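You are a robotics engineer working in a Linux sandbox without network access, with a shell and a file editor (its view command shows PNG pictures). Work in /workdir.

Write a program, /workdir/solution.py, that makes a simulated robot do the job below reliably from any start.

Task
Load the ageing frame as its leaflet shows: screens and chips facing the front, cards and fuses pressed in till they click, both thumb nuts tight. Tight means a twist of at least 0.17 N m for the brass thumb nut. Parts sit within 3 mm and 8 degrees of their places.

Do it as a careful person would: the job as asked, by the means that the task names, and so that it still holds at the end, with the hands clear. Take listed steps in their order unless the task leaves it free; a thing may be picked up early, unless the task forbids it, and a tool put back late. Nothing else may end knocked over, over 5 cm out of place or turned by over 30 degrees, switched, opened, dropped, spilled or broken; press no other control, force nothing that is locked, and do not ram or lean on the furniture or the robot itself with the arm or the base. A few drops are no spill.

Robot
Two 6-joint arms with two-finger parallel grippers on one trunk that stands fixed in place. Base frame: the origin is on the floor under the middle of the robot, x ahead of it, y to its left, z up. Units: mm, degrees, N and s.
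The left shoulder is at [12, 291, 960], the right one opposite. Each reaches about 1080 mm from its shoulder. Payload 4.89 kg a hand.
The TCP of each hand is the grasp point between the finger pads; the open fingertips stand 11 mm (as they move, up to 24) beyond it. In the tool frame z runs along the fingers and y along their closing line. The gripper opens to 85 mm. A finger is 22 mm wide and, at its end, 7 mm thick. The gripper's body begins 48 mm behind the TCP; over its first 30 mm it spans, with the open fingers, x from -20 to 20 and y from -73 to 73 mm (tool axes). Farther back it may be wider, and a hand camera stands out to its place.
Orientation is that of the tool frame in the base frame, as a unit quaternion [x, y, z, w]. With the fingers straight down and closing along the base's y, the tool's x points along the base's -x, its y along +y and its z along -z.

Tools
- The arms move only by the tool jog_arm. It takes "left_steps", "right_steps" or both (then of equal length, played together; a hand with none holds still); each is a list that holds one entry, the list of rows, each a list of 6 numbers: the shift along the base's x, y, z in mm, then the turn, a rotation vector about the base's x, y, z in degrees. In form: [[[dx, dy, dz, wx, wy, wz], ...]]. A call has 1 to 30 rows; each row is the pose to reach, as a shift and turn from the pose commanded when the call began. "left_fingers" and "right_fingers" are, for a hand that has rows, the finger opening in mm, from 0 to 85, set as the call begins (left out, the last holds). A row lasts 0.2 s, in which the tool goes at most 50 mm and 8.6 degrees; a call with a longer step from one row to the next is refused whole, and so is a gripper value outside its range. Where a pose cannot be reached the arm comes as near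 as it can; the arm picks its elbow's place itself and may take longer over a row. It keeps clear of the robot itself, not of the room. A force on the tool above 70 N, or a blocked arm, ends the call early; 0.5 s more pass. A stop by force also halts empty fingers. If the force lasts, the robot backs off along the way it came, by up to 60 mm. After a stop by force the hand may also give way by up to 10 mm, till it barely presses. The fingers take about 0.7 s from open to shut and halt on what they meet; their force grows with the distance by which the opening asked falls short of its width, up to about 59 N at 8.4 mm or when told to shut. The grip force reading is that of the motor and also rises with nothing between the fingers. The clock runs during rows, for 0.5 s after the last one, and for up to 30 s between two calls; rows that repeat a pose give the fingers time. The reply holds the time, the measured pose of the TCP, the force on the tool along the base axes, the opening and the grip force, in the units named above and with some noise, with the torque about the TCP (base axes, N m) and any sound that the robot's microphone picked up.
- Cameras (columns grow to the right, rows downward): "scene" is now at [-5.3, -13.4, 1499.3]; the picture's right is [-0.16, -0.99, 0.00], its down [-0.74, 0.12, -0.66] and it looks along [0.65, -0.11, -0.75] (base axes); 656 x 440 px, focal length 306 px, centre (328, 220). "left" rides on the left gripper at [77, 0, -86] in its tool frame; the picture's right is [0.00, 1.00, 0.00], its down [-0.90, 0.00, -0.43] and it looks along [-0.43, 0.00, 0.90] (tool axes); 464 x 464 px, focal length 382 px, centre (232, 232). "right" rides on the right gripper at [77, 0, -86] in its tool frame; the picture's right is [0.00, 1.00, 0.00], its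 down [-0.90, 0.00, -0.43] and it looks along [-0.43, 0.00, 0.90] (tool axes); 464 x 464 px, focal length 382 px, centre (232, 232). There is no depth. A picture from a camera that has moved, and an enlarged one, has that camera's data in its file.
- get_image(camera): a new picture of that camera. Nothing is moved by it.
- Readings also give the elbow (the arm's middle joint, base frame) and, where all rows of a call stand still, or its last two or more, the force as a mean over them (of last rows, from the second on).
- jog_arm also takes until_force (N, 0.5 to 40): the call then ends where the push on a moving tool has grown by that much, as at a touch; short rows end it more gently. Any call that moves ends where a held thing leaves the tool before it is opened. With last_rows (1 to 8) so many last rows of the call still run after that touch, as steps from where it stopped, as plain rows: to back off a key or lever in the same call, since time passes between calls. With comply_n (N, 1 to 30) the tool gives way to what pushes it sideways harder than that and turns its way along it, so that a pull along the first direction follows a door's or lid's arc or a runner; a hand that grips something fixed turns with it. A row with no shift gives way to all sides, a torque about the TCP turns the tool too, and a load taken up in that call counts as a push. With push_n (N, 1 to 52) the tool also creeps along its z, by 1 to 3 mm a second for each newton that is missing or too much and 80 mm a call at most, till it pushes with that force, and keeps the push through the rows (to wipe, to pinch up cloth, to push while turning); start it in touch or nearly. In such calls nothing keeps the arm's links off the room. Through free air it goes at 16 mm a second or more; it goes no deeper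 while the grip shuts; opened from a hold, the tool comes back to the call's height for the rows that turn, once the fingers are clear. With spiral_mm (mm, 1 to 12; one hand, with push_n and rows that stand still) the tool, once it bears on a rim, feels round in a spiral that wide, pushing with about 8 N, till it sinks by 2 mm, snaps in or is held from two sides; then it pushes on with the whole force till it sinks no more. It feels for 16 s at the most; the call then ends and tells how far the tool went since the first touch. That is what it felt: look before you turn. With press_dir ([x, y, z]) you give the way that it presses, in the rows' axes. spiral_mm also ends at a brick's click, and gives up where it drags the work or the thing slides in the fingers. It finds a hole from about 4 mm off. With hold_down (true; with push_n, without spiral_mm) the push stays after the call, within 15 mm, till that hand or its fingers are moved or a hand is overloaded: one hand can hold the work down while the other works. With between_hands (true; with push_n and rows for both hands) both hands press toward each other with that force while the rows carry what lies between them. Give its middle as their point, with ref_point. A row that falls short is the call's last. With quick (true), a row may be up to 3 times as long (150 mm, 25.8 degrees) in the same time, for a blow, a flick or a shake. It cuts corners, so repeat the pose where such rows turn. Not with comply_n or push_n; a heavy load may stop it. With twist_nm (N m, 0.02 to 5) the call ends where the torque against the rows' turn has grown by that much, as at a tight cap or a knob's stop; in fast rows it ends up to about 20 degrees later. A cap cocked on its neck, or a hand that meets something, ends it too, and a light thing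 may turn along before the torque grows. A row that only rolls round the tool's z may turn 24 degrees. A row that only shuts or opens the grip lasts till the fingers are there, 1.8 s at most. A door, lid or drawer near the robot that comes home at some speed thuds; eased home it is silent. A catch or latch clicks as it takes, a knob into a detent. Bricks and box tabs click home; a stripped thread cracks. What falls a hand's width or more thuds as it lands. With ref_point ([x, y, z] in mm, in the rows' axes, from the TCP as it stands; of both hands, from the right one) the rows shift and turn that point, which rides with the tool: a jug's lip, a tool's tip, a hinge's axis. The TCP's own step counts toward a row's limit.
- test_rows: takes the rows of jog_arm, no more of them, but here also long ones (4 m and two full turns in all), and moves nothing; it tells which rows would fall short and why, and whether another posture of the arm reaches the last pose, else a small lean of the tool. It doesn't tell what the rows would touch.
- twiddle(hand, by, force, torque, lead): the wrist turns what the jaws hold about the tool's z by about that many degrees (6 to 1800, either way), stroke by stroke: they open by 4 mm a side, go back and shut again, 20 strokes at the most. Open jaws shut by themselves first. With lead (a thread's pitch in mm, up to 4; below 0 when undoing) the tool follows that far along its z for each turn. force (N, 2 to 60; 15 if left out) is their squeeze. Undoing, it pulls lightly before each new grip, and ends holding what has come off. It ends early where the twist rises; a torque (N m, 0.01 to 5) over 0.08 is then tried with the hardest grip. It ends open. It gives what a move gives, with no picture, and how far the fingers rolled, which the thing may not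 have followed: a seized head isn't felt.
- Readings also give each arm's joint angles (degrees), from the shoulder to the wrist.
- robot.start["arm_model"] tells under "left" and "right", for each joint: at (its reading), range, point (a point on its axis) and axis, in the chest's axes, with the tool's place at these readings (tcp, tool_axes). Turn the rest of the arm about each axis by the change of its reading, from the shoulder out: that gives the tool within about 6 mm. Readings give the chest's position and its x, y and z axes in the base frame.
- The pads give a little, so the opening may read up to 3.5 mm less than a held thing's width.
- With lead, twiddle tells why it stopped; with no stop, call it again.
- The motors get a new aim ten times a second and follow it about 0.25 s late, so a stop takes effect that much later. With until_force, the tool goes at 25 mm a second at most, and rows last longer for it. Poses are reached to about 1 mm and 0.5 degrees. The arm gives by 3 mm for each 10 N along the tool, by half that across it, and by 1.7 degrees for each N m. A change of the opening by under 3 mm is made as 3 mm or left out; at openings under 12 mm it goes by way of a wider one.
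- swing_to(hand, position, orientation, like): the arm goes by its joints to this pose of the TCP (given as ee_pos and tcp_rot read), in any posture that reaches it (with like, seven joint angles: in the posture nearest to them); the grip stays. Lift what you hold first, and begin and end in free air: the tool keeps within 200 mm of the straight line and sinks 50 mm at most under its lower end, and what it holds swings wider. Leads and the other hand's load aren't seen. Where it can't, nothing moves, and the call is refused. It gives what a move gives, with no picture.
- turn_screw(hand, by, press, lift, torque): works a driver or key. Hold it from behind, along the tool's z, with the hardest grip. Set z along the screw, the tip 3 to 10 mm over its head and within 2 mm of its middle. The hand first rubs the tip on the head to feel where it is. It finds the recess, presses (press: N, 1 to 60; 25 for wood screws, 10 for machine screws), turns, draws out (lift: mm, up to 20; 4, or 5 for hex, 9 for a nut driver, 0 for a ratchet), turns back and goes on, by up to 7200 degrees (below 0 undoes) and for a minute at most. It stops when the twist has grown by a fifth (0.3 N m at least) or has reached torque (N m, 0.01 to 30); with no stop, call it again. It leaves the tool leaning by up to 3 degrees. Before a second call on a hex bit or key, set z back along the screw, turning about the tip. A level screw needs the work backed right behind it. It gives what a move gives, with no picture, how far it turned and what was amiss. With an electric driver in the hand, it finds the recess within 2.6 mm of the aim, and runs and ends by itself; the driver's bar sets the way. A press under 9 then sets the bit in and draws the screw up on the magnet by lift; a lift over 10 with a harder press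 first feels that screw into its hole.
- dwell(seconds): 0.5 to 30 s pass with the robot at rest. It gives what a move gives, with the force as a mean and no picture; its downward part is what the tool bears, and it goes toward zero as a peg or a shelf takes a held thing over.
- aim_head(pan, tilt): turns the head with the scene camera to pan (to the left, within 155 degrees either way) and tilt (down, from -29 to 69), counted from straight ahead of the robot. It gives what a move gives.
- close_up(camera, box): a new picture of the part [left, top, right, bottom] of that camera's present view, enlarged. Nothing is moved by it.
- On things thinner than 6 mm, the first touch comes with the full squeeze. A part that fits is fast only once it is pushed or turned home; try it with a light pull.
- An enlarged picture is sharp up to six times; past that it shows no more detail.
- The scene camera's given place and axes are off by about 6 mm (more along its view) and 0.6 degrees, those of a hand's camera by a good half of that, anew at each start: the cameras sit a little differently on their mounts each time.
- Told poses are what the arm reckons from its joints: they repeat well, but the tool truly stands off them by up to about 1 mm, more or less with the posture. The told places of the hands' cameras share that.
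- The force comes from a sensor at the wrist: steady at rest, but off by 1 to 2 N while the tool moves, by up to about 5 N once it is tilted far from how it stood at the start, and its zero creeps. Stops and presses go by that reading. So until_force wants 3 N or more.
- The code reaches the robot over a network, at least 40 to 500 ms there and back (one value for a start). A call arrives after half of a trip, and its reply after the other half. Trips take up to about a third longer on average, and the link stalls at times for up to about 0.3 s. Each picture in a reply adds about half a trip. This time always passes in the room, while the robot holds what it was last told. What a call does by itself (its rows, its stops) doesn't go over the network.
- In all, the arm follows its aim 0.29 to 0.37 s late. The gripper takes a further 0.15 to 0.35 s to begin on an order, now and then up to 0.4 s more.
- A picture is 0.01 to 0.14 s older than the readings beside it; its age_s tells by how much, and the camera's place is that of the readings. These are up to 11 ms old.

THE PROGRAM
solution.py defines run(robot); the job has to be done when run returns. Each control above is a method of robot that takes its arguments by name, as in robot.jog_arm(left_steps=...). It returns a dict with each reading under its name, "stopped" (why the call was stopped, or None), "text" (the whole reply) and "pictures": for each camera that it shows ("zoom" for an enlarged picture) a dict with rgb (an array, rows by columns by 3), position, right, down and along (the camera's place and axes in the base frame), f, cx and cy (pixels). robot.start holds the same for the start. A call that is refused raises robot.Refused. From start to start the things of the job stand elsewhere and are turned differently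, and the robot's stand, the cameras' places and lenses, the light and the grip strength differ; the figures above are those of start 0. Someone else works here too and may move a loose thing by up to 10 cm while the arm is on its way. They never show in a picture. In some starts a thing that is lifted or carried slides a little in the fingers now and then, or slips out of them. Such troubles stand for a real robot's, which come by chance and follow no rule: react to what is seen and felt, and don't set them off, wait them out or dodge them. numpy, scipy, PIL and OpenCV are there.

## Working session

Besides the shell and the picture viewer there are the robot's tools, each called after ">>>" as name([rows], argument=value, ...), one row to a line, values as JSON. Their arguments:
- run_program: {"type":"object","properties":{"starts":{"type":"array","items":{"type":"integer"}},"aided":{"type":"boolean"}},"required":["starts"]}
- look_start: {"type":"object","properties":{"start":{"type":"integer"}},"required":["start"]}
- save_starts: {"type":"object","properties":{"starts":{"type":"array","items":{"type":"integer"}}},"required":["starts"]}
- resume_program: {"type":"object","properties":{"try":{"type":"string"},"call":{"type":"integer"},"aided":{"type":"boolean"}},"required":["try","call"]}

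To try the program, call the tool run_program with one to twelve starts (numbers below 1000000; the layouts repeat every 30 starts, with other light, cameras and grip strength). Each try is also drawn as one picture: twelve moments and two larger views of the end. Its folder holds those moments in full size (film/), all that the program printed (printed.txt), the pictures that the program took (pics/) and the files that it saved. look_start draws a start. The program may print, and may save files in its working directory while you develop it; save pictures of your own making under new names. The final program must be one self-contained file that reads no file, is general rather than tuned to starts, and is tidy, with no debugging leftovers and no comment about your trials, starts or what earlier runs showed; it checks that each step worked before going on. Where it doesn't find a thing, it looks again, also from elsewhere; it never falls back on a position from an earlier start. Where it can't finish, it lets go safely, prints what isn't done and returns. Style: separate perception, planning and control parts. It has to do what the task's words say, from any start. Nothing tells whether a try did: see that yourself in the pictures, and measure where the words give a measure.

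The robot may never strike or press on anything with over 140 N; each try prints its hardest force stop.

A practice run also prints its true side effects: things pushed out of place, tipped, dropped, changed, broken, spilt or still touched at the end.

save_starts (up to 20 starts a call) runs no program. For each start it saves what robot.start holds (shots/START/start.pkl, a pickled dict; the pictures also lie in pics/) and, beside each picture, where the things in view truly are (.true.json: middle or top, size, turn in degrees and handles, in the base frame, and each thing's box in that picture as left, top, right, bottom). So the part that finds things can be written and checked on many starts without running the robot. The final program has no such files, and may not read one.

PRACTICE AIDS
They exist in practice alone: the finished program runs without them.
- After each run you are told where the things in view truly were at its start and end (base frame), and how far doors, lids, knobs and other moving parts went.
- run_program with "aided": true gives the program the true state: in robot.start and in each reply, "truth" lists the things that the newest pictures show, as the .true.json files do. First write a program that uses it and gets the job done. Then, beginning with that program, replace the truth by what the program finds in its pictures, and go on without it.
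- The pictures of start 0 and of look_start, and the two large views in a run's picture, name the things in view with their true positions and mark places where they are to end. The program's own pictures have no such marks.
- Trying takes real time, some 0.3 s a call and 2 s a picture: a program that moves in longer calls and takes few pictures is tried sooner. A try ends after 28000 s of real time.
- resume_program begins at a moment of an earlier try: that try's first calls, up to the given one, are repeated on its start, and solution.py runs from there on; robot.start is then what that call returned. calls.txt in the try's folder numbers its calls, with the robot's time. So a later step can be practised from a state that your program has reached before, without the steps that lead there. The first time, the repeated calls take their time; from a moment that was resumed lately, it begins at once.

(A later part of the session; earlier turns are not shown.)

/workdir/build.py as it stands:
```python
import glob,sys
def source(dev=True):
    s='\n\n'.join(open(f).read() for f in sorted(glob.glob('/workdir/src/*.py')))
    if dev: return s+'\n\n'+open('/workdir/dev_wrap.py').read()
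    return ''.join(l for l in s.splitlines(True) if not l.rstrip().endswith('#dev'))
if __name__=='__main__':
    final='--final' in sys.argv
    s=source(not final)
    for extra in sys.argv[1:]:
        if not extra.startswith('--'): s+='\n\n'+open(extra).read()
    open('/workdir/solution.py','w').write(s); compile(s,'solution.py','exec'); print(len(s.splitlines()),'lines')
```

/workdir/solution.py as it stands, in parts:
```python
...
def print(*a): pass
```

```bash
cd /workdir; for d in runs/070_start*; do echo == $d; grep -E "TUMBLE|MOVE|MISHAP|DONE|FAILED|TIME|Error|take" $d/log.txt | grep -v "as taken" | sed 's/thumb nut 1 //; s/  */ /g' | cut -c1-170; done
```

```text
== runs/070_start10
[42 94s] take 0.48 23.50 [-0.1 0.32 0.58] [ 0.21 -0.18 -0.08]
[45 105s] TUMBLE top [ 89.44 -38.04 36.82 13.79 -103.29 10.25]
[54 139s] MOVE (rest, [ -90. -140. -28. 0. 0. 0.]) right ((0, 0, 9), 90, 45, 4, , , 0.00) 12.35 from [101.85 -42.85 7.94 3.99 68.18 159.86]
[63 174s] take -0.12 22.10 [ 0.05 -0. -0.12] [ 0.06 0.02 -0.11]
[78 206s] MOVE seat right ((0, 0, 4.50), 60, 0, 5, , , 0.00) 0.03 from [ -90.03 -138.5 -28. -0. -0. -1.95]
[78 206s] DONE 4
[87 222s] take -0.12 22.10 [ 0.15 -0.18 -0.02] [-0.14 -0.23 -0.07]
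[90 233s] TUMBLE top [-69.9 -24.5 37.92 103.11 15.64 12.03]
[97 259s] MOVE seat right ((0, 0, 4.50), 30, 0, 5, , , 0.00) 0.02 from [-74.55 -11.27 0. -0. 0. 28.56]
[97 259s] DONE 2
[104 277s] take 0.38 22.50 [-0.31 0.34 0.23] [ 0.03 -0.17 -0.02]
[108 289s] TUMBLE top [-90.34 -18.14 37.44 74.88 -73.95 21.73]
[115 315s] MOVE seat right ((0, 0, 4.50), 150, 0, 5, , , 0.00) 0.04 from [-90.35 -1.95 0. -0. -0. -96.12]
[115 315s] DONE 2
[123 334s] take 0.28 22.10 [-0.36 -0.25 0.18] [-0.02 0.05 -0.09]
[126 345s] TUMBLE top [ 43.96 -22.62 37.66 104.35 37.09 -56.15]
[138 395s] MOVE (rest, [ 64.95 -40.05 11. 84.92 -35.18 -35.18]) right ((0, 0, 9), 90, 125, 4, , , 0.00) 29.91 from [ 42.98 -0.93 11. 3.24 125.78 125.78]
[147 430s] take 0.06 22.10 [-0.19 0.31 -0.06] [ 0.27 -0.28 -0.21]
[162 479s] MOVE (rest, [ -90. -140. -28. 0. 0. 0.]) right ((0, 0, 9), 90, 45, 4, , , 0.00) 17.71 from [ 65.18 -39.7 11. 85.07 -34.68 -34.68]
[171 516s] take -0.62 22.10 [-0.3 -0.14 -0.43] [-0.27 0.03 -0.15]
[186 547s] MOVE seat right ((0, 0, 4.50), 60, 0, 5, , , 0.00) 0.03 from [ -90.18 -138.61 -28. -0. 0. 0.18]
[186 547s] DONE 6
[195 563s] take -0.02 22.10 [-0.12 0.25 -0.15] [-0.32 0.07 0.03]
[199 575s] TUMBLE top [ 26.32 -11.93 36.87 103.69 1.81 1.24]
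[219 644s] MOVE (rest, [ -90. -140. -28. 0. 0. 0.]) right ((0, 0, 9), 90, 45, 4, , , 0.00) 17.88 from [81.99 13.92 11. 87.22 25.14 25.22]
[228 673s] take -0.21 22.10 [ 0.39 0.45 -0.54] [ 0.06 -0.06 0.04]
[241 701s] MOVE seat right ((0, 0, 4.50), 60, 0, 5, , , 0.00) 0.03 from [ -90.07 -139.3 -28. 0. -0. -0.07]
[241 701s] DONE 4
== runs/070_start2
[44 104s] take 0.08 22.30 [-0.13 0.3 -0.15] [-0.22 -0.1 -0.02]
[47 113s] TUMBLE top [ 27.18 -7.4 36.85 -86.56 -57.81 5.15]
[59 170s] MOVE seat right ((0, 0, 4.50), 210, 0, 5, , , 0.00) 0.08 from [ 32.3 -14.46 0. -0. -0. 179.61]
[59 170s] DONE 2
[66 192s] take 0.18 22.30 [0.04 0.27 0.15] [-0.17 -0. 0.05]
[69 203s] TUMBLE top [-74.46 -53.6 37.66 -7.95 103.64 6.07]
[79 242s] MOVE seat right ((0, 0, 4.50), 330, 0, 5, , , 0.00) 0.03 from [-82.81 -56.74 0. 0. -0. 95.1 ]
[79 242s] DONE 2
[87 266s] take 0.48 22.00 [0.09 0.43 0.63] [ 0.08 -0.06 -0.16]
[89 270s] TUMBLE MISHAP it slipped out of the fingers
[98 286s] MOVE seat right ((0, 0, 4.50), 0, 0, 5, , , 0.00) 0.07 from [-84.57 -60.2 0. -0. -0. 46.28]
[98 286s] DONE 1
[105 302s] take -0.22 22.00 [-0.06 -0.01 0.06] [0.07 0.01 0. ]
[108 312s] TUMBLE top [ 50.95 1.32 36.43 64.82 -101.99 83.95]
[117 348s] MOVE seat right ((0, 0, 4.50), 210, 0, 5, , , 0.00) 1.16 from [ 47.87 10.27 3.13 6.91 -13.04 132.56]
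[117 348s] DONE 2
[127 381s] take -0.22 22.30 [ 0.28 -0.01 0.38] [-0.08 0.35 -0.09]
[131 393s] TUMBLE front [ -83.88 -109.09 4.5 59.94 71.26 -18.29]
[138 423s] MOVE (rest, [ -90. -140. -28. 0. 0. 90.]) right (pinch, 23.20, 28.20, 0.57) 7.16 from [ -87.03 -105.73 -28. -0. -0. 102.75]
[145 466s] take -2.34 24.10 [ 0.08 0.35 -2.24] [-0.21 0.15 0.29]
[156 486s] MOVE seat right ((0, 0, 4.50), 330, 0, 5, , , 0.00) 0.03 from [ -90.49 -139.84 -28. -0. -0. 90.12]
[156 486s] DONE 3
[164 504s] take -0.32 22.30 [ 0.06 -0.36 -0.25] [-0.15 -0.11 -0.14]
[167 515s] TUMBLE top [-64.58 -0.69 37.19 36.67 124.55 -98.54]
[174 543s] MOVE seat right ((0, 0, 4.50), 240, 0, 5, , , 0.00) 0.03 from [ -66.56 10.6 0. 0. -0. -174.51]
[174 543s] DONE 2
[182 564s] take 0.18 22.30 [-0.04 -0.01 0.36] [-0.1 -0.21 -0.14]
[186 576s] TUMBLE top [ 79.33 -35.41 37.08 121.94 36.99 -95.56]
[193 605s] MOVE seat right ((0, 0, 4.50), 270, 0, 5, , , 0.00) 4.34 from [ 86.26 -25.15 8. 41.56 -26.1 -60.52]
[193 605s] DONE 2
== runs/070_start21
[38 83s] take -0.10 23.20 [-0.19 -0.6 -0.19] [-0.02 -0.17 0.09]
[42 94s] TUMBLE top [ -68.99 -37.45 37.26 1.32 -119.87 81.59]
[54 146s] MOVE (rest, [ 53. -45. 11. 69.28 69.28 69.28]) right ((0, 0, 9), 270, -90, 4, , , 0.00) 25.96 from [-63.58 -17.53 11. 25.95 112.91 112.91]
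[63 184s] take -0.73 22.00 [-0.22 -0.03 -0.63] [-0.09 -0.13 0.22]
[80 229s] MOVE (rest, [ -90. -140. -28. 0. 0. 180.]) right ((0, 0, 9), 270, -45, 4, , , 0.00) 17.83 from [ 53.43 -44.96 11. 69.39 69.11 69.11]
[88 262s] take 0.50 22.00 [-0.34 -0.22 0.36] [-0.01 -0.1 0.08]
[97 280s] MOVE seat right ((0, 0, 4.50), 240, 0, 5, , , 0.00) 0.03 from [ -90.23 -140.36 -28. 0. -0. 179.97]
[97 280s] DONE 5
[106 298s] take 0.20 0.00 [0.22 0.21 0.49] [0.09 0.12 0.04]
[108 302s] TUMBLE MISHAP the fingers didn't get hold of it
[123 338s] MOVE seat right ((0, 0, 4.50), 0, 0, 5, , , 0.00) 0.06 from [ -32.62 -157.14 -28. 0. 0. 45.71]
[123 338s] DONE 2
[132 356s] take 0.20 23.60 [-0.13 0.15 0.29] [-0.28 0.16 0.13]
[135 366s] TUMBLE top [ 33.91 -23.18 37.4 66.32 -123.28 109.39]
[144 399s] MOVE seat right ((0, 0, 4.50), 210, 0, 5, , , 0.00) 2.31 from [ 8.55 11.52 4.77 18.26 -19.79 91.26]
[144 399s] DONE 2
[144 399s] NO TUMBLE SPOT
[144 399s] MOVE seat right ((0, 0, 4.50), 210, 0, 5, , , 0.00) 2.31 from [ 8.55 11.52 4.77 18.26 -19.79 91.26]
[144 399s] DONE 1
[144 399s] NO TUMBLE SPOT
[144 399s] MOVE seat right ((0, 0, 4.50), 210, 0, 5, , , 0.00) 2.31 from [ 8.55 11.52 4.77 18.26 -19.79 91.26]
[144 399s] DONE 1
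[144 399s] NO TUMBLE SPOT
[144 399s] MOVE seat right ((0, 0, 4.50), 210, 0, 5, , , 0.00) 2.31 from [ 8.55 11.52 4.77 18.26 -19.79 91.26]
[144 399s] DONE 1
[144 399s] NO TUMBLE SPOT
[144 399s] MOVE seat right ((0, 0, 4.50), 210, 0, 5, , , 0.00) 2.31 from [ 8.55 11.52 4.77 18.26 -19.79 91.26]
[144 399s] DONE 1
[144 399s] NO TUMBLE SPOT
[144 399s] MOVE seat right ((0, 0, 4.50), 210, 0, 5, , , 0.00) 2.31 from [ 8.55 11.52 4.77 18.26 -19.79 91.26]
[144 399s] DONE 1
[144 399s] NO TUMBLE SPOT
[144 399s] MOVE seat right ((0, 0, 4.50), 210, 0, 5, , , 0.00) 2.31 from [ 8.55 11.52 4.77 18.26 -19.79 91.26]
[144 399s] DONE 1
[144 399s] NO TUMBLE SPOT
[144 399s] MOVE seat right ((0, 0, 4.50), 210, 0, 5, , , 0.00) 2.31 from [ 8.55 11.52 4.77 18.26 -19.79 91.26]
[144 399s] DONE 1
[144 399s] NO TUMBLE SPOT
[144 399s] MOVE seat right ((0, 0, 4.50), 210, 0, 5, , , 0.00) 2.31 from [ 8.55 11.52 4.77 18.26 -19.79 91.26]
[144 399s] DONE 1
[144 399s] NO TUMBLE SPOT
[144 399s] MOVE seat right ((0, 0, 4.50), 210, 0, 5, , , 0.00) 2.31 from [ 8.55 11.52 4.77 18.26 -19.79 91.26]
[144 399s] DONE 1
[144 399s] NO TUMBLE SPOT
[144 399s] MOVE seat right ((0, 0, 4.50), 210, 0, 5, , , 0.00) 2.31 from [ 8.55 11.52 4.77 18.26 -19.79 91.26]
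[144 399s] DONE 1
[144 399s] NO TUMBLE SPOT
[144 399s] MOVE seat right ((0, 0, 4.50), 210, 0, 5, , , 0.00) 2.31 from [ 8.55 11.52 4.77 18.26 -19.79 91.26]
[144 399s] DONE 1
[144 399s] NO TUMBLE SPOT
[144 399s] MOVE seat right ((0, 0, 4.50), 210, 0, 5, , , 0.00) 2.31 from [ 8.55 11.52 4.77 18.26 -19.79 91.26]
[144 399s] DONE 1
[144 399s] NO TUMBLE SPOT
[144 399s] MOVE seat right ((0, 0, 4.50), 210, 0, 5, , , 0.00) 2.31 from [ 8.55 11.52 4.77 18.26 -19.79 91.26]
[144 399s] DONE 1
[144 399s] NO TUMBLE SPOT
[144 399s] MOVE seat right ((0, 0, 4.50), 210, 0, 5, , , 0.00) 2.31 from [ 8.55 11.52 4.77 18.26 -19.79 91.26]
[144 399s] DONE 1
[144 399s] NO TUMBLE SPOT
[144 399s] MOVE seat right ((0, 0, 4.50), 210, 0, 5, , , 0.00) 2.31 from [ 8.55 11.52 4.77 18.26 -19.79 91.26]
[144 399s] DONE 1
[144 399s] NO TUMBLE SPOT
[144 399s] MOVE seat right ((0, 0, 4.50), 210, 0, 5, , , 0.00) 2.31 from [ 8.55 11.52 4.77 18.26 -19.79 91.26]
[144 399s] DONE 1
[144 399s] NO TUMBLE SPOT
[144 399s] MOVE seat right ((0, 0, 4.50), 210, 0, 5, , , 0.00) 2.31 from [ 8.55 11.52 4.77 18.26 -19.79 91.26]
[144 399s] DONE 1
[144 399s] NO TUMBLE SPOT
[144 399s] MOVE seat right ((0, 0, 4.50), 210, 0, 5, , , 0.00) 2.31 from [ 8.55 11.52 4.77 18.26 -19.79 91.26]
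[144 399s] DONE 1
[144 399s] NO TUMBLE SPOT
[144 399s] MOVE seat right ((0, 0, 4.50), 210, 0, 5, , , 0.00) 2.31 from [ 8.55 11.52 4.77 18.26 -19.79 91.26]
[144 399s] DONE 1
[144 399s] NO TUMBLE SPOT
[144 399s] MOVE seat right ((0, 0, 4.50), 210, 0, 5, , , 0.00) 2.31 from [ 8.55 11.52 4.77 18.26 -19.79 91.26]
[144 399s] DONE 1
[144 399s] NO TUMBLE SPOT
[144 399s] MOVE seat right ((0, 0, 4.50), 210, 0, 5, , , 0.00) 2.31 from [ 8.55 11.52 4.77 18.26 -19.79 91.26]
[144 399s] DONE 1
[144 399s] NO TUMBLE SPOT
[144 399s] MOVE seat right ((0, 0, 4.50), 210, 0, 5, , , 0.00) 2.31 from [ 8.55 11.52 4.77 18.26 -19.79 91.26]
[144 399s] DONE 1
[144 399s] NO TUMBLE SPOT
[144 399s] MOVE seat right ((0, 0, 4.50), 210, 0, 5, , , 0.00) 2.31 from [ 8.55 11.52 4.77 18.26 -19.79 91.26]
[144 399s] DONE 1
[144 399s] NO TUMBLE SPOT
[144 399s] MOVE seat right ((0, 0, 4.50), 210, 0, 5, , , 0.00) 2.31 from [ 8.55 11.52 4.77 18.26 -19.79 91.26]
[144 399s] DONE 1
[144 399s] NO TUMBLE SPOT
[144 399s] MOVE seat right ((0, 0, 4.50), 210, 0, 5, , , 0.00) 2.31 from [ 8.55 11.52 4.77 18.26 -19.79 91.26]
[144 399s] DONE 1
[144 399s] NO TUMBLE SPOT
[144 399s] MOVE seat right ((0, 0, 4.50), 210, 0, 5, , , 0.00) 2.31 from [ 8.55 11.52 4.77 18.26 -19.79 91.26]
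[144 399s] DONE 1
[144 399s] NO TUMBLE SPOT
[144 399s] MOVE seat right ((0, 0, 4.50), 210, 0, 5, , , 0.00) 2.31 from [ 8.55 11.52 4.77 18.26 -19.79 91.26]
[144 399s] DONE 1
[144 399s] NO TUMBLE SPOT
[144 399s] MOVE seat right ((0, 0, 4.50), 210, 0, 5, , , 0.00) 2.31 from [ 8.55 11.52 4.77 18.26 -19.79 91.26]
[144 399s] DONE 1
[144 399s] NO TUMBLE SPOT
[144 399s] MOVE seat right ((0, 0, 4.50), 210, 0, 5, , , 0.00) 2.31 from [ 8.55 11.52 4.77 18.26 -19.79 91.26]
[144 399s] DONE 1
[144 399s] NO TUMBLE SPOT
[144 399s] MOVE seat right ((0, 0, 4.50), 210, 0, 5, , , 0.00) 2.31 from [ 8.55 11.52 4.77 18.26 -19.79 91.26]
[144 399s] DONE 1
[144 399s] NO TUMBLE SPOT
[144 399s] MOVE seat right ((0, 0, 4.50), 210, 0, 5, , , 0.00) 2.31 from [ 8.55 11.52 4.77 18.26 -19.79 91.26]
[144 399s] DONE 1
[144 399s] NO TUMBLE SPOT
[144 399s] MOVE seat right ((0, 0, 4.50), 210, 0, 5, , , 0.00) 2.31 from [ 8.55 11.52 4.77 18.26 -19.79 91.26]
[144 399s] DONE 1
[144 399s] NO TUMBLE SPOT
[144 399s] MOVE seat right ((0, 0, 4.50), 210, 0, 5, , , 0.00) 2.31 from [ 8.55 11.52 4.77 18.26 -19.79 91.26]
[144 399s] DONE 1
[144 399s] NO TUMBLE SPOT
[144 399s] MOVE seat right ((0, 0, 4.50), 210, 0, 5, , , 0.00) 2.31 from [ 8.55 11.52 4.77 18.26 -19.79 91.26]
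[144 399s] DONE 1
[144 399s] NO TUMBLE SPOT
[144 399s] MOVE seat right ((0, 0, 4.50), 210, 0, 5, , , 0.00) 2.31 from [ 8.55 11.52 4.77 18.26 -19.79 91.26]
[144 399s] DONE 1
[144 399s] NO TUMBLE SPOT
[144 399s] MOVE seat right ((0, 0, 4.50), 210, 0, 5, , , 0.00) 2.31 from [ 8.55 11.52 4.77 18.26 -19.79 91.26]
[144 399s] DONE 1
[144 399s] NO TUMBLE SPOT
[144 399s] MOVE seat right ((0, 0, 4.50), 210, 0, 5, , , 0.00) 2.31 from [ 8.55 11.52 4.77 18.26 -19.79 91.26]
[144 399s] DONE 1
[144 399s] NO TUMBLE SPOT
[144 399s] MOVE seat right ((0, 0, 4.50), 210, 0, 5, , , 0.00) 2.31 from [ 8.55 11.52 4.77 18.26 -19.79 91.26]
[144 399s] DONE 1
[144 399s] NO TUMBLE SPOT
[144 399s] MOVE seat right ((0, 0, 4.50), 210, 0, 5, , , 0.00) 2.31 from [ 8.55 11.52 4.77 18.26 -19.79 91.26]
[144 399s] DONE 1
[144 399s] NO TUMBLE SPOT
[144 399s] MOVE seat right ((0, 0, 4.50), 210, 0, 5, , , 0.00) 2.31 from [ 8.55 11.52 4.77 18.26 -19.79 91.26]
[144 399s] DONE 1
[144 399s] NO TUMBLE SPOT
[144 399s] MOVE seat right ((0, 0, 4.50), 210, 0, 5, , , 0.00) 2.31 from [ 8.55 11.52 4.77 18.26 -19.79 91.26]
[144 399s] DONE 1
[144 399s] NO TUMBLE SPOT
[144 399s] MOVE seat right ((0, 0, 4.50), 210, 0, 5, , , 0.00) 2.31 from [ 8.55 11.52 4.77 18.26 -19.79 91.26]
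[144 399s] DONE 1
[144 399s] NO TUMBLE SPOT
[144 399s] MOVE seat right ((0, 0, 4.50), 210, 0, 5, , , 0.00) 2.31 from [ 8.55 11.52 4.77 18.26 -19.79 91.26]
[144 399s] DONE 1
[144 399s] NO TUMBLE SPOT
[144 399s] MOVE seat right ((0, 0, 4.50), 210, 0, 5, , , 0.00) 2.31 from [ 8.55 11.52 4.77 18.26 -19.79 91.26]
[144 399s] DONE 1
[144 399s] NO TUMBLE SPOT
[144 399s] MOVE seat right ((0, 0, 4.50), 210, 0, 5, , , 0.00) 2.31 from [ 8.55 11.52 4.77 18.26 -19.79 91.26]
[144 399s] DONE 1
[144 399s] NO TUMBLE SPOT
[144 399s] MOVE seat right ((0, 0, 4.50), 210, 0, 5, , , 0.00) 2.31 from [ 8.55 11.52 4.77 18.26 -19.79 91.26]
[144 399s] DONE 1
[144 399s] NO TUMBLE SPOT
[144 399s] MOVE seat right ((0, 0, 4.50), 210, 0, 5, , , 0.00) 2.31 from [ 8.55 11.52 4.77 18.26 -19.79 91.26]
[144 399s] DONE 1
[144 399s] NO TUMBLE SPOT
[144 399s] MOVE seat right ((0, 0, 4.50), 210, 0, 5, , , 0.00) 2.31 from [ 8.55 11.52 4.77 18.26 -19.79 91.26]
[144 399s] DONE 1
[144 399s] NO TUMBLE SPOT
[144 399s] MOVE seat right ((0, 0, 4.50), 210, 0, 5, , , 0.00) 2.31 from [ 8.55 11.52 4.77 18.26 -19.79 91.26]
[144 399s] DONE 1
[144 399s] NO TUMBLE SPOT
[144 399s] MOVE seat right ((0, 0, 4.50), 210, 0, 5, , , 0.00) 2.31 from [ 8.55 11.52 4.77 18.26 -19.79 91.26]
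[144 399s] DONE 1
[144 399s] NO TUMBLE SPOT
[144 399s] MOVE seat right ((0, 0, 4.50), 210, 0, 5, , , 0.00) 2.31 from [ 8.55 11.52 4.77 18.26 -19.79 91.26]
[144 399s] DONE 1
[144 399s] NO TUMBLE SPOT
[144 399s] MOVE seat right ((0, 0, 4.50), 210, 0, 5, , , 0.00) 2.31 from [ 8.55 11.52 4.77 18.26 -19.79 91.26]
[144 399s] DONE 1
[144 399s] NO TUMBLE SPOT
[144 399s] MOVE seat right ((0, 0, 4.50), 210, 0, 5, , , 0.00) 2.31 from [ 8.55 11.52 4.77 18.26 -19.79 91.26]
[144 399s] DONE 1
[144 399s] NO TUMBLE SPOT
[144 399s] MOVE seat right ((0, 0, 4.50), 210, 0, 5, , , 0.00) 2.31 from [ 8.55 11.52 4.77 18.26 -19.79 91.26]
[144 399s] DONE 1
[144 399s] NO TUMBLE SPOT
[144 399s] MOVE seat right ((0, 0, 4.50), 210, 0, 5, , , 0.00) 2.31 from [ 8.55 11.52 4.77 18.26 -19.79 91.26]
[144 399s] DONE 1
[144 399s] NO TUMBLE SPOT
[144 399s] MOVE seat right ((0, 0, 4.50), 210, 0, 5, , , 0.00) 2.31 from [ 8.55 11.52 4.77 18.26 -19.79 91.26]
[144 399s] DONE 1
[144 399s] NO TUMBLE SPOT
[144 399s] MOVE seat right ((0, 0, 4.50), 210, 0, 5, , , 0.00) 2.31 from [ 8.55 11.52 4.77 18.26 -19.79 91.26]
[144 399s] DONE 1
[144 399s] NO TUMBLE SPOT
[144 399s] MOVE seat right ((0, 0, 4.50), 210, 0, 5, , , 0.00) 2.31 from [ 8.55 11.52 4.77 18.26 -19.79 91.26]
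[144 399s] DONE 1
[144 399s] NO TUMBLE SPOT
[144 399s] MOVE seat right ((0, 0, 4.50), 210, 0, 5, , , 0.00) 2.31 from [ 8.55 11.52 4.77 18.26 -19.79 91.26]
[144 399s] DONE 1
[144 399s] NO TUMBLE SPOT
[144 399s] MOVE seat right ((0, 0, 4.50), 210, 0, 5, , , 0.00) 2.31 from [ 8.55 11.52 4.77 18.26 -19.79 91.26]
[144 399s] DONE 1
[144 399s] NO TUMBLE SPOT
[144 399s] MOVE seat right ((0, 0, 4.50), 210, 0, 5, , , 0.00) 2.31 from [ 8.55 11.52 4.77 18.26 -19.79 91.26]
[144 399s] DONE 1
[144 399s] NO TUMBLE SPOT
[144 399s] MOVE seat right ((0, 0, 4.50), 210, 0, 5, , , 0.00) 2.31 from [ 8.55 11.52 4.77 18.26 -19.79 91.26]
[144 399s] DONE 1
[144 399s] NO TUMBLE SPOT
[144 399s] MOVE seat right ((0, 0, 4.50), 210, 0, 5, , , 0.00) 2.31 from [ 8.55 11.52 4.77 18.26 -19.79 91.26]
< truncated lines 267-986 >
...4 399s] MOVE seat right ((0, 0, 4.50), 210, 0, 5, , , 0.00) 2.31 from [ 8.55 11.52 4.77 18.26 -19.79 91.26]
[144 399s] DONE 1
[144 399s] NO TUMBLE SPOT
[144 399s] MOVE seat right ((0, 0, 4.50), 210, 0, 5, , , 0.00) 2.31 from [ 8.55 11.52 4.77 18.26 -19.79 91.26]
[144 399s] DONE 1
[144 399s] NO TUMBLE SPOT
[144 399s] MOVE seat right ((0, 0, 4.50), 210, 0, 5, , , 0.00) 2.31 from [ 8.55 11.52 4.77 18.26 -19.79 91.26]
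[144 399s] DONE 1
[144 399s] NO TUMBLE SPOT
[144 399s] MOVE seat right ((0, 0, 4.50), 210, 0, 5, , , 0.00) 2.31 from [ 8.55 11.52 4.77 18.26 -19.79 91.26]
[144 399s] DONE 1
[144 399s] NO TUMBLE SPOT
[144 399s] MOVE seat right ((0, 0, 4.50), 210, 0, 5, , , 0.00) 2.31 from [ 8.55 11.52 4.77 18.26 -19.79 91.26]
[144 399s] DONE 1
[144 399s] NO TUMBLE SPOT
[144 399s] MOVE seat right ((0, 0, 4.50), 210, 0, 5, , , 0.00) 2.31 from [ 8.55 11.52 4.77 18.26 -19.79 91.26]
[144 399s] DONE 1
[144 399s] NO TUMBLE SPOT
[144 399s] MOVE seat right ((0, 0, 4.50), 210, 0, 5, , , 0.00) 2.31 from [ 8.55 11.52 4.77 18.26 -19.79 91.26]
[144 399s] DONE 1
[144 399s] NO TUMBLE SPOT
[144 399s] MOVE seat right ((0, 0, 4.50), 210, 0, 5, , , 0.00) 2.31 from [ 8.55 11.52 4.77 18.26 -19.79 91.26]
[144 399s] DONE 1
[144 399s] NO TUMBLE SPOT
[144 399s] MOVE seat right ((0, 0, 4.50), 210, 0, 5, , , 0.00) 2.31 from [ 8.55 11.52 4.77 18.26 -19.79 91.26]
[144 399s] DONE 1
[144 399s] NO TUMBLE SPOT
[144 399s] MOVE seat right ((0, 0, 4.50), 210, 0, 5, , , 0.00) 2.31 from [ 8.55 11.52 4.77 18.26 -19.79 91.26]
[144 399s] DONE 1
[144 399s] NO TUMBLE SPOT
[144 399s] MOVE seat right ((0, 0, 4.50), 210, 0, 5, , , 0.00) 2.31 from [ 8.55 11.52 4.77 18.26 -19.79 91.26]
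[144 399s] DONE 1
[144 399s] NO TUMBLE SPOT
[144 399s] MOVE seat right ((0, 0, 4.50), 210, 0, 5, , , 0.00) 2.31 from [ 8.55 11.52 4.77 18.26 -19.79 91.26]
[144 399s] DONE 1
[144 399s] NO TUMBLE SPOT
[144 399s] MOVE seat right ((0, 0, 4.50), 210, 0, 5, , , 0.00) 2.31 from [ 8.55 11.52 4.77 18.26 -19.79 91.26]
[144 399s] DONE 1
[144 399s] NO TUMBLE SPOT
[144 399s] MOVE seat right ((0, 0, 4.50), 210, 0, 5, , , 0.00) 2.31 from [ 8.55 11.52 4.77 18.26 -19.79 91.26]
[144 399s] DONE 1
[144 399s] NO TUMBLE SPOT
[144 399s] MOVE seat right ((0, 0, 4.50), 210, 0, 5, , , 0.00) 2.31 from [ 8.55 11.52 4.77 18.26 -19.79 91.26]
[144 399s] DONE 1
[144 399s] NO TUMBLE SPOT
[144 399s] MOVE seat right ((0, 0, 4.50), 210, 0, 5, , , 0.00) 2.31 from [ 8.55 11.52 4.77 18.26 -19.79 91.26]
[144 399s] DONE 1
[144 399s] NO TUMBLE SPOT
[144 399s] MOVE seat right ((0, 0, 4.50), 210, 0, 5, , , 0.00) 2.31 from [ 8.55 11.52 4.77 18.26 -19.79 91.26]
[144 399s] DONE 1
[144 399s] NO TUMBLE SPOT
[144 399s] MOVE seat right ((0, 0, 4.50), 210, 0, 5, , , 0.00) 2.31 from [ 8.55 11.52 4.77 18.26 -19.79 91.26]
[144 399s] DONE 1
[144 399s] NO TUMBLE SPOT
[144 399s] MOVE seat right ((0, 0, 4.50), 210, 0, 5, , , 0.00) 2.31 from [ 8.55 11.52 4.77 18.26 -19.79 91.26]
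[144 399s] DONE 1
[144 399s] NO TUMBLE SPOT
[144 399s] MOVE seat right ((0, 0, 4.50), 210, 0, 5, , , 0.00) 2.31 from [ 8.55 11.52 4.77 18.26 -19.79 91.26]
[144 399s] DONE 1
[144 399s] NO TUMBLE SPOT
[144 399s] MOVE seat right ((0, 0, 4.50), 210, 0, 5, , , 0.00) 2.31 from [ 8.55 11.52 4.77 18.26 -19.79 91.26]
[144 399s] DONE 1
[144 399s] NO TUMBLE SPOT
[144 399s] MOVE seat right ((0, 0, 4.50), 210, 0, 5, , , 0.00) 2.31 from [ 8.55 11.52 4.77 18.26 -19.79 91.26]
[144 399s] DONE 1
[144 399s] NO TUMBLE SPOT
[144 399s] MOVE seat right ((0, 0, 4.50), 210, 0, 5, , , 0.00) 2.31 from [ 8.55 11.52 4.77 18.26 -19.79 91.26]
[144 399s] DONE 1
[144 399s] NO TUMBLE SPOT
[144 399s] MOVE seat right ((0, 0, 4.50), 210, 0, 5, , , 0.00) 2.31 from [ 8.55 11.52 4.77 18.26 -19.79 91.26]
[144 399s] DONE 1
[144 399s] NO TUMBLE SPOT
[144 399s] MOVE seat right ((0, 0, 4.50), 210, 0, 5, , , 0.00) 2.31 from [ 8.55 11.52 4.77 18.26 -19.79 91.26]
[144 399s] DONE 1
[144 399s] NO TUMBLE SPOT
[144 399s] MOVE seat right ((0, 0, 4.50), 210, 0, 5, , , 0.00) 2.31 from [ 8.55 11.52 4.77 18.26 -19.79 91.26]
[144 399s] DONE 1
[144 399s] NO TUMBLE SPOT
[144 399s] MOVE seat right ((0, 0, 4.50), 210, 0, 5, , , 0.00) 2.31 from [ 8.55 11.52 4.77 18.26 -19.79 91.26]
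[144 399s] DONE 1
[144 399s] NO TUMBLE SPOT
[144 399s] MOVE seat right ((0, 0, 4.50), 210, 0, 5, , , 0.00) 2.31 from [ 8.55 11.52 4.77 18.26 -19.79 91.26]
[144 399s] DONE 1
[144 399s] NO TUMBLE SPOT
[144 399s] MOVE seat right ((0, 0, 4.50), 210, 0, 5, , , 0.00) 2.31 from [ 8.55 11.52 4.77 18.26 -19.79 91.26]
[144 399s] DONE 1
[144 399s] NO TUMBLE SPOT
[144 399s] MOVE seat right ((0, 0, 4.50), 210, 0, 5, , , 0.00) 2.31 from [ 8.55 11.52 4.77 18.26 -19.79 91.26]
[144 399s] DONE 1
[144 399s] NO TUMBLE SPOT
[144 399s] MOVE seat right ((0, 0, 4.50), 210, 0, 5, , , 0.00) 2.31 from [ 8.55 11.52 4.77 18.26 -19.79 91.26]
[144 399s] DONE 1
[144 399s] NO TUMBLE SPOT
[144 399s] MOVE seat right ((0, 0, 4.50), 210, 0, 5, , , 0.00) 2.31 from [ 8.55 11.52 4.77 18.26 -19.79 91.26]
[144 399s] DONE 1
[144 399s] NO TUMBLE SPOT
[144 399s] MOVE seat right ((0, 0, 4.50), 210, 0, 5, , , 0.00) 2.31 from [ 8.55 11.52 4.77 18.26 -19.79 91.26]
[144 399s] DONE 1
[144 399s] NO TUMBLE SPOT
[144 399s] MOVE seat right ((0, 0, 4.50), 210, 0, 5, , , 0.00) 2.31 from [ 8.55 11.52 4.77 18.26 -19.79 91.26]
[144 399s] DONE 1
[144 399s] NO TUMBLE SPOT
[144 399s] MOVE seat right ((0, 0, 4.50), 210, 0, 5, , , 0.00) 2.31 from [ 8.55 11.52 4.77 18.26 -19.79 91.26]
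[144 399s] DONE 1
[144 399s] NO TUMBLE SPOT
[144 399s] MOVE seat right ((0, 0, 4.50), 210, 0, 5, , , 0.00) 2.31 from [ 8.55 11.52 4.77 18.26 -19.79 91.26]
[144 399s] DONE 1
[144 399s] NO TUMBLE SPOT
[144 399s] MOVE seat right ((0, 0, 4.50), 210, 0, 5, , , 0.00) 2.31 from [ 8.55 11.52 4.77 18.26 -19.79 91.26]
[144 399s] DONE 1
[144 399s] NO TUMBLE SPOT
[144 399s] MOVE seat right ((0, 0, 4.50), 210, 0, 5, , , 0.00) 2.31 from [ 8.55 11.52 4.77 18.26 -19.79 91.26]
[144 399s] DONE 1
[144 399s] NO TUMBLE SPOT
[144 399s] MOVE seat right ((0, 0, 4.50), 210, 0, 5, , , 0.00) 2.31 from [ 8.55 11.52 4.77 18.26 -19.79 91.26]
[144 399s] DONE 1
[144 399s] NO TUMBLE SPOT
[144 399s] MOVE seat right ((0, 0, 4.50), 210, 0, 5, , , 0.00) 2.31 from [ 8.55 11.52 4.77 18.26 -19.79 91.26]
[144 399s] DONE 1
[144 399s] NO TUMBLE SPOT
[144 399s] MOVE seat right ((0, 0, 4.50), 210, 0, 5, , , 0.00) 2.31 from [ 8.55 11.52 4.77 18.26 -19.79 91.26]
[144 399s] DONE 1
[144 399s] NO TUMBLE SPOT
[144 399s] MOVE seat right ((0, 0, 4.50), 210, 0, 5, , , 0.00) 2.31 from [ 8.55 11.52 4.77 18.26 -19.79 91.26]
[144 399s] DONE 1
[144 399s] NO TUMBLE SPOT
[144 399s] MOVE seat right ((0, 0, 4.50), 210, 0, 5, , , 0.00) 2.31 from [ 8.55 11.52 4.77 18.26 -19.79 91.26]
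[144 399s] DONE 1
[144 399s] NO TUMBLE SPOT
[144 399s] MOVE seat right ((0, 0, 4.50), 210, 0, 5, , , 0.00) 2.31 from [ 8.55 11.52 4.77 18.26 -19.79 91.26]
[144 399s] DONE 1
[144 399s] NO TUMBLE SPOT
[144 399s] MOVE seat right ((0, 0, 4.50), 210, 0, 5, , , 0.00) 2.31 from [ 8.55 11.52 4.77 18.26 -19.79 91.26]
[144 399s] DONE 1
[144 399s] NO TUMBLE SPOT
[144 399s] MOVE seat right ((0, 0, 4.50), 210, 0, 5, , , 0.00) 2.31 from [ 8.55 11.52 4.77 18.26 -19.79 91.26]
[144 399s] DONE 1
[144 399s] NO TUMBLE SPOT
[144 399s] MOVE seat right ((0, 0, 4.50), 210, 0, 5, , , 0.00) 2.31 from [ 8.55 11.52 4.77 18.26 -19.79 91.26]
[144 399s] DONE 1
[144 399s] NO TUMBLE SPOT
[144 399s] MOVE seat right ((0, 0, 4.50), 210, 0, 5, , , 0.00) 2.31 from [ 8.55 11.52 4.77 18.26 -19.79 91.26]
[144 399s] DONE 1
[144 399s] NO TUMBLE SPOT
[144 399s] MOVE seat right ((0, 0, 4.50), 210, 0, 5, , , 0.00) 2.31 from [ 8.55 11.52 4.77 18.26 -19.79 91.26]
[144 399s] DONE 1
[144 399s] NO TUMBLE SPOT
[144 399s] MOVE seat right ((0, 0, 4.50), 210, 0, 5, , , 0.00) 2.31 from [ 8.55 11.52 4.77 18.26 -19.79 91.26]
[144 399s] DONE 1
[144 399s] NO TUMBLE SPOT
[144 399s] MOVE seat right ((0, 0, 4.50), 210, 0, 5, , , 0.00) 2.31 from [ 8.55 11.52 4.77 18.26 -19.79 91.26]
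[144 399s] DONE 1
[144 399s] NO TUMBLE SPOT
[144 399s] MOVE seat right ((0, 0, 4.50), 210, 0, 5, , , 0.00) 2.31 from [ 8.55 11.52 4.77 18.26 -19.79 91.26]
[144 399s] DONE 1
[144 399s] NO TUMBLE SPOT
[144 399s] MOVE seat right ((0, 0, 4.50), 210, 0, 5, , , 0.00) 2.31 from [ 8.55 11.52 4.77 18.26 -19.79 91.26]
[144 399s] DONE 1
[144 399s] NO TUMBLE SPOT
[144 399s] MOVE seat right ((0, 0, 4.50), 210, 0, 5, , , 0.00) 2.31 from [ 8.55 11.52 4.77 18.26 -19.79 91.26]
[144 399s] DONE 1
[144 399s] NO TUMBLE SPOT
[144 399s] MOVE seat right ((0, 0, 4.50), 210, 0, 5, , , 0.00) 2.31 from [ 8.55 11.52 4.77 18.26 -19.79 91.26]
[144 399s] DONE 1
[144 399s] NO TUMBLE SPOT
[144 399s] MOVE seat right ((0, 0, 4.50), 210, 0, 5, , , 0.00) 2.31 from [ 8.55 11.52 4.77 18.26 -19.79 91.26]
[144 399s] DONE 1
[144 399s] NO TUMBLE SPOT
[144 399s] MOVE seat right ((0, 0, 4.50), 210, 0, 5, , , 0.00) 2.31 from [ 8.55 11.52 4.77 18.26 -19.79 91.26]
[144 399s] DONE 1
[144 399s] NO TUMBLE SPOT
[144 399s] MOVE seat right ((0, 0, 4.50), 210, 0, 5, , , 0.00) 2.31 from [ 8.55 11.52 4.77 18.26 -19.79 91.26]
[144 399s] DONE 1
[144 399s] NO TUMBLE SPOT
[144 399s] MOVE seat right ((0, 0, 4.50), 210, 0, 5, , , 0.00) 2.31 from [ 8.55 11.52 4.77 18.26 -19.79 91.26]
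[144 399s] DONE 1
[144 399s] NO TUMBLE SPOT
[144 399s] MOVE seat right ((0, 0, 4.50), 210, 0, 5, , , 0.00) 2.31 from [ 8.55 11.52 4.77 18.26 -19.79 91.26]
[144 399s] DONE 1
[144 399s] NO TUMBLE SPOT
[144 399s] MOVE seat right ((0, 0, 4.50), 210, 0, 5, , , 0.00) 2.31 from [ 8.55 11.52 4.77 18.26 -19.79 91.26]
[144 399s] DONE 1
[144 399s] NO TUMBLE SPOT
[144 399s] MOVE seat right ((0, 0, 4.50), 210, 0, 5, , , 0.00) 2.31 from [ 8.55 11.52 4.77 18.26 -19.79 91.26]
[144 399s] DONE 1
[144 399s] NO TUMBLE SPOT
[144 399s] MOVE seat right ((0, 0, 4.50), 210, 0, 5, , , 0.00) 2.31 from [ 8.55 11.52 4.77 18.26 -19.79 91.26]
[144 399s] DONE 1
[144 399s] NO TUMBLE SPOT
[144 399s] MOVE seat right ((0, 0, 4.50), 210, 0, 5, , , 0.00) 2.31 from [ 8.55 11.52 4.77 18.26 -19.79 91.26]
[144 399s] DONE 1
[144 399s] NO TUMBLE SPOT
[144 399s] MOVE seat right ((0, 0, 4.50), 210, 0, 5, , , 0.00) 2.31 from [ 8.55 11.52 4.77 18.26 -19.79 91.26]
[144 399s] DONE 1
[144 399s] NO TUMBLE SPOT
[144 399s] MOVE seat right ((0, 0, 4.50), 210, 0, 5, , , 0.00) 2.31 from [ 8.55 11.52 4.77 18.26 -19.79 91.26]
[144 399s] DONE 1
[144 399s] NO TUMBLE SPOT
[144 399s] MOVE seat right ((0, 0, 4.50), 210, 0, 5, , , 0.00) 2.31 from [ 8.55 11.52 4.77 18.26 -19.79 91.26]
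[144 399s] DONE 1
[144 399s] NO TUMBLE SPOT
[144 399s] MOVE seat right ((0, 0, 4.50), 210, 0, 5, , , 0.00) 2.31 from [ 8.55 11.52 4.77 18.26 -19.79 91.26]
[144 399s] DONE 1
[144 399s] NO TUMBLE SPOT
[144 399s] MOVE seat right ((0, 0, 4.50), 210, 0, 5, , , 0.00) 2.31 from [ 8.55 11.52 4.77 18.26 -19.79 91.26]
[144 399s] DONE 1
[144 399s] NO TUMBLE SPOT
[144 399s] MOVE seat right ((0, 0, 4.50), 210, 0, 5, , , 0.00) 2.31 from [ 8.55 11.52 4.77 18.26 -19.79 91.26]
[144 399s] DONE 1
[144 399s] NO TUMBLE SPOT
[144 399s] MOVE seat right ((0, 0, 4.50), 210, 0, 5, , , 0.00) 2.31 from [ 8.55 11.52 4.77 18.26 -19.79 91.26]
[144 399s] DONE 1
[144 399s] NO TUMBLE SPOT
[144 399s] MOVE seat right ((0, 0, 4.50), 210, 0, 5, , , 0.00) 2.31 from [ 8.55 11.52 4.77 18.26 -19.79 91.26]
[144 399s] DONE 1
[144 399s] NO TUMBLE SPOT
[144 399s] MOVE seat right ((0, 0, 4.50), 210, 0, 5, , , 0.00) 2.31 from [ 8.55 11.52 4.77 18.26 -19.79 91.26]
[144 399s] DONE 1
[144 399s] NO TUMBLE SPOT
[144 399s] MOVE seat right ((0, 0, 4.50), 210, 0, 5, , , 0.00) 2.31 from [ 8.55 11.52 4.77 18.26 -19.79 91.26]
[144 399s] DONE 1
[144 399s] NO TUMBLE SPOT
[144 399s] MOVE seat right ((0, 0, 4.50), 210, 0, 5, , , 0.00) 2.31 from [ 8.55 11.52 4.77 18.26 -19.79 91.26]
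[144 399s] DONE 1
[144 399s] NO TUMBLE SPOT
[144 399s] MOVE seat right ((0, 0, 4.50), 210, 0, 5, , , 0.00) 2.31 from [ 8.55 11.52 4.77 18.26 -19.79 91.26]
[144 399s] DONE 1
[144 399s] NO TUMBLE SPOT
[144 399s] MOVE seat right ((0, 0, 4.50), 210, 0, 5, , , 0.00) 2.31 from [ 8.55 11.52 4.77 18.26 -19.79 91.26]
[144 399s] DONE 1
[144 399s] NO TUMBLE SPOT
[144 399s] MOVE seat right ((0, 0, 4.50), 210, 0, 5, , , 0.00) 2.31 from [ 8.55 11.52 4.77 18.26 -19.79 91.26]
[144 399s] DONE 1
[144 399s] NO TUMBLE SPOT
[144 399s] MOVE seat right ((0, 0, 4.50), 210, 0, 5, , , 0.00) 2.31 from [ 8.55 11.52 4.77 18.26 -19.79 91.26]
[144 399s] DONE 1
[144 399s] NO TUMBLE SPOT
[144 399s] MOVE seat right ((0, 0, 4.50), 210, 0, 5, , , 0.00) 2.31 from [ 8.55 11.52 4.77 18.26 -19.79 91.26]
[144 399s] DONE 1
[144 399s] NO TUMBLE SPOT
[144 399s] MOVE seat right ((0, 0, 4.50), 210, 0, 5, , , 0.00) 2.31 from [ 8.55 11.52 4.77 18.26 -19.79 91.26]
[144 399s] DONE 1
[144 399s] NO TUMBLE SPOT
[144 399s] MOVE seat right ((0, 0, 4.50), 210, 0, 5, , , 0.00) 2.31 from [ 8.55 11.52 4.77 18.26 -19.79 91.26]
[144 399s] DONE 1
[144 399s] NO TUMBLE SPOT
[144 399s] MOVE seat right ((0, 0, 4.50), 210, 0, 5, , , 0.00) 2.31 from [ 8.55 11.52 4.77 18.26 -19.79 91.26]
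[144 399s] DONE 1
[144 399s] NO TUMBLE SPOT
[144 399s] MOVE seat right ((0, 0, 4.50), 210, 0, 5, , , 0.00) 2.31 from [ 8.55 11.52 4.77 18.26 -19.79 91.26]
[144 399s] DONE 1
[144 399s] NO TUMBLE SPOT
[144 399s] MOVE seat right ((0, 0, 4.50), 210, 0, 5, , , 0.00) 2.31 from [ 8.55 11.52 4.77 18.26 -19.79 91.26]
[144 399s] DONE 1
[144 399s] NO TUMBLE SPOT
[144 399s] MOVE seat right ((0, 0, 4.50), 210, 0, 5, , , 0.00) 2.31 from [ 8.55 11.52 4.77 18.26 -19.79 91.26]
[144 399s] DONE 1
== runs/070_start6
[40 88s] take -0.12 22.40 [ 0.67 -0.26 0.65] [ 0.18 -0.11 -0.11]
[44 100s] TUMBLE top [-80.15 -51.48 36.67 97.14 -48.63 46.72]
[56 153s] MOVE (rest, [ 64.95 -40.05 11. 84.92 -35.18 -35.18]) right ((0, 0, 9), 90, 125, 4, , , 0.00) 29.90 from [ -96.34 -32.42 11. 11.71 -121.5 -121.5 ]
[64 191s] take -0.04 22.10 [ 0.06 -0.18 0.12] [ 0. -0.12 -0.05]
[81 242s] MOVE (rest, [ -90. -140. -28. 0. 0. 0.]) right ((0, 0, 9), 90, 45, 4, , , 0.00) 17.71 from [ 65. -39.86 11. 84.98 -34.99 -34.99]
[89 279s] take -0.62 22.10 [-0.51 0.19 -0.37] [-0.14 0.13 0.01]
[103 310s] MOVE seat right ((0, 0, 4.50), 60, 0, 5, , , 0.00) 0.03 from [ -90.08 -139.22 -28. -0. -0. 0.01]
[103 310s] DONE 6
[111 326s] take -0.22 22.10 [-0.15 0.3 -0.46] [ 0.03 -0.14 0.15]
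[115 338s] TUMBLE top [117.06 2.93 37.39 103.66 11.86 9.31]
[124 372s] MOVE seat right ((0, 0, 4.50), 300, 0, 5, , , 0.00) 1.09 from [110.81 9.51 2.89 10.13 -4.09 35.58]
[124 372s] DONE 2
[134 403s] take 0.22 22.40 [-0.25 -0.03 0.02] [-0. 0.12 0.08]
[137 413s] TUMBLE front [ 24.38 -101.22 4.76 -66.45 -108.94 120.23]
[146 450s] MOVE (rest, [ 90. -140. -28. 0. 0. 180.]) right (pinch, 21.82, 26.82, 5.39) 22.48 from [ 24.97 -100.57 -17. 86. -31.29 -31.29]
[154 498s] take -2.01 22.10 [-1.28 0.23 -1.23] [0.01 0.05 0.1 ]
[163 519s] MOVE seat right ((0, 0, 4.50), 210, 0, 5, , , 0.00) 0.04 from [ 89.94 -140.28 -28. -0. 0. 179.96]
[163 519s] DONE 3
[172 541s] take 0.58 22.10 [-0.37 0.02 0.6 ] [ 0.01 -0.02 0.12]
[176 554s] TUMBLE top [ -91.8 -40.59 37.06 -37.29 -122.09 95.83]
[183 580s] MOVE seat right ((0, 0, 4.50), 60, 0, 5, , , 0.00) 0.04 from [-84.51 -29.6 -0. 0. 0. 8.19]
[183 580s] DONE 2
```

```bash
cd /workdir && python3 build.py --final && awk 'length($0)>120' solution.py | head; grep -n "log(\|#dev\|dump_state\|truth\|open(" solution.py | grep -v "np.log"; python3 -c "
import runpy; runpy.run_path('solution.py'); print('ok')"; cp solution.py tmp/final_v5.py; cp -r src src_run71; diff tmp/final_v4.py tmp/final_v5.py; md5sum solution.py
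```

```text
2619 lines
ok
299,300c299,301
< NUT = Kind("thumb nut", "brass", 2, [cylinder(0, 0, 11.9, (4, 14), 14)], bulk=[block(0, 0, 22, 22, (0, 14))],
<            period=360.0 / 14, twin_axis=X)
---
> NUT_RADIUS = 11.9
> NUT_HEAD = cylinder(0, 0, NUT_RADIUS, (4, 14), 14)
> NUT = Kind("thumb nut", "brass", 2, [NUT_HEAD], bulk=[block(0, 0, 22, 22, (0, 14))], period=360.0 / 14, twin_axis=X)
1187c1188,1191
<         """A part's pose, set square on what bears it if it nearly rests so and has room; else just not sunk in."""
---
>         """A part's pose, set square on what bears it if it nearly rests so and has room; else just not sunk in.
> 
>         A nut is round, so a fallen one counts as having its x level, and along the frame if it lies upside down.
>         """
1190a1195,1197
>         if kind is NUT and tilt_of(pose) > 30:
>             x, y, _ = (self.frame[:3, 0] if tilt_of(pose) > 150 else np.cross(Z, pose[:3, 2])) @ pose[:3, :3]
>             pose = pose @ turn(Z * np.degrees(np.arctan2(y, x)))
1436a1444,1448
> # Grips that take a nut which lies upside down and can set it on its rim: the fingertips clear the surface both ways.
> NUT_TIPPING_GRIPS = [Grip((0, 0, 9), spin, side * lean, bite, 23, 4, cost, -side * aside)
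>                      for spin in FACES + EDGES for side in (1, -1)
>                      for lean, bite, aside, cost in ((125, 0.6, 6.3, 0.0), (135, -0.7, 4.4, 2.0))]
> 
1446c1458
<           for spin in range(0, 360, 30) for lean in either_way(45, 90, 135) + [180]],
---
>           for spin in range(0, 360, 30) for lean in either_way(45, 90, 135) + [180]] + NUT_TIPPING_GRIPS,
1480c1492
<     """Attitudes of the tool in which the pads meet a part's faces squarely. A fuse is small enough to take any."""
---
>     """Attitudes of the tool in which the pads meet a part's faces or rim squarely. A fuse is small and takes any."""
1483a1496
>     normals = [turn(Z * angle)[:3, 0] for angle in range(0, 180, 15 if thing.kind is NUT else 90)] + [Z]
1485c1498,1506
<             for x, y, z in thing.pose[:3, :3].T if abs(z) < 0.6 for lean in range(-50, 51, 10)]
---
>             for x, y, z in normals @ thing.pose[:3, :3].T if abs(z) < 0.6 for lean in range(-50, 51, 10)]
> 
> 
> def firm_points(kind):
>     """A point for each mm of what the pads can hold a part by."""
>     if kind is NUT:
>         points = lattice(NUT_HEAD)
>         return points[np.hypot(points[:, 0], points[:, 1]) < NUT_RADIUS]
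>     return np.concatenate([lattice(solid) for solid in ([GLASS] if kind is DISPLAY else kind.bulk)])
1495,1496c1516,1517
<     firm, limp = ([GLASS], [PULL_TAB, FLEX_TAIL]) if thing.kind is DISPLAY else (thing.kind.bulk, [])
<     body = carry(thing.pose, np.concatenate([lattice(solid) for solid in firm]))
---
>     body = carry(thing.pose, firm_points(thing.kind))
>     limp = [PULL_TAB, FLEX_TAIL] if thing.kind is DISPLAY else []
1688a1710,1712
>         elif kind is NUT and tilt_of(thing.pose) > 150:
>             in_open += [spot @ turn(Z * yaw) @ kind.lying(True) @ turn(Z * spin)
>                         for spot, yaw, spin in itertools.product(self.open_spots(thing), *[FACES + EDGES] * 2)]
af357de0ba41949d961f80913a72df14  solution.py
```

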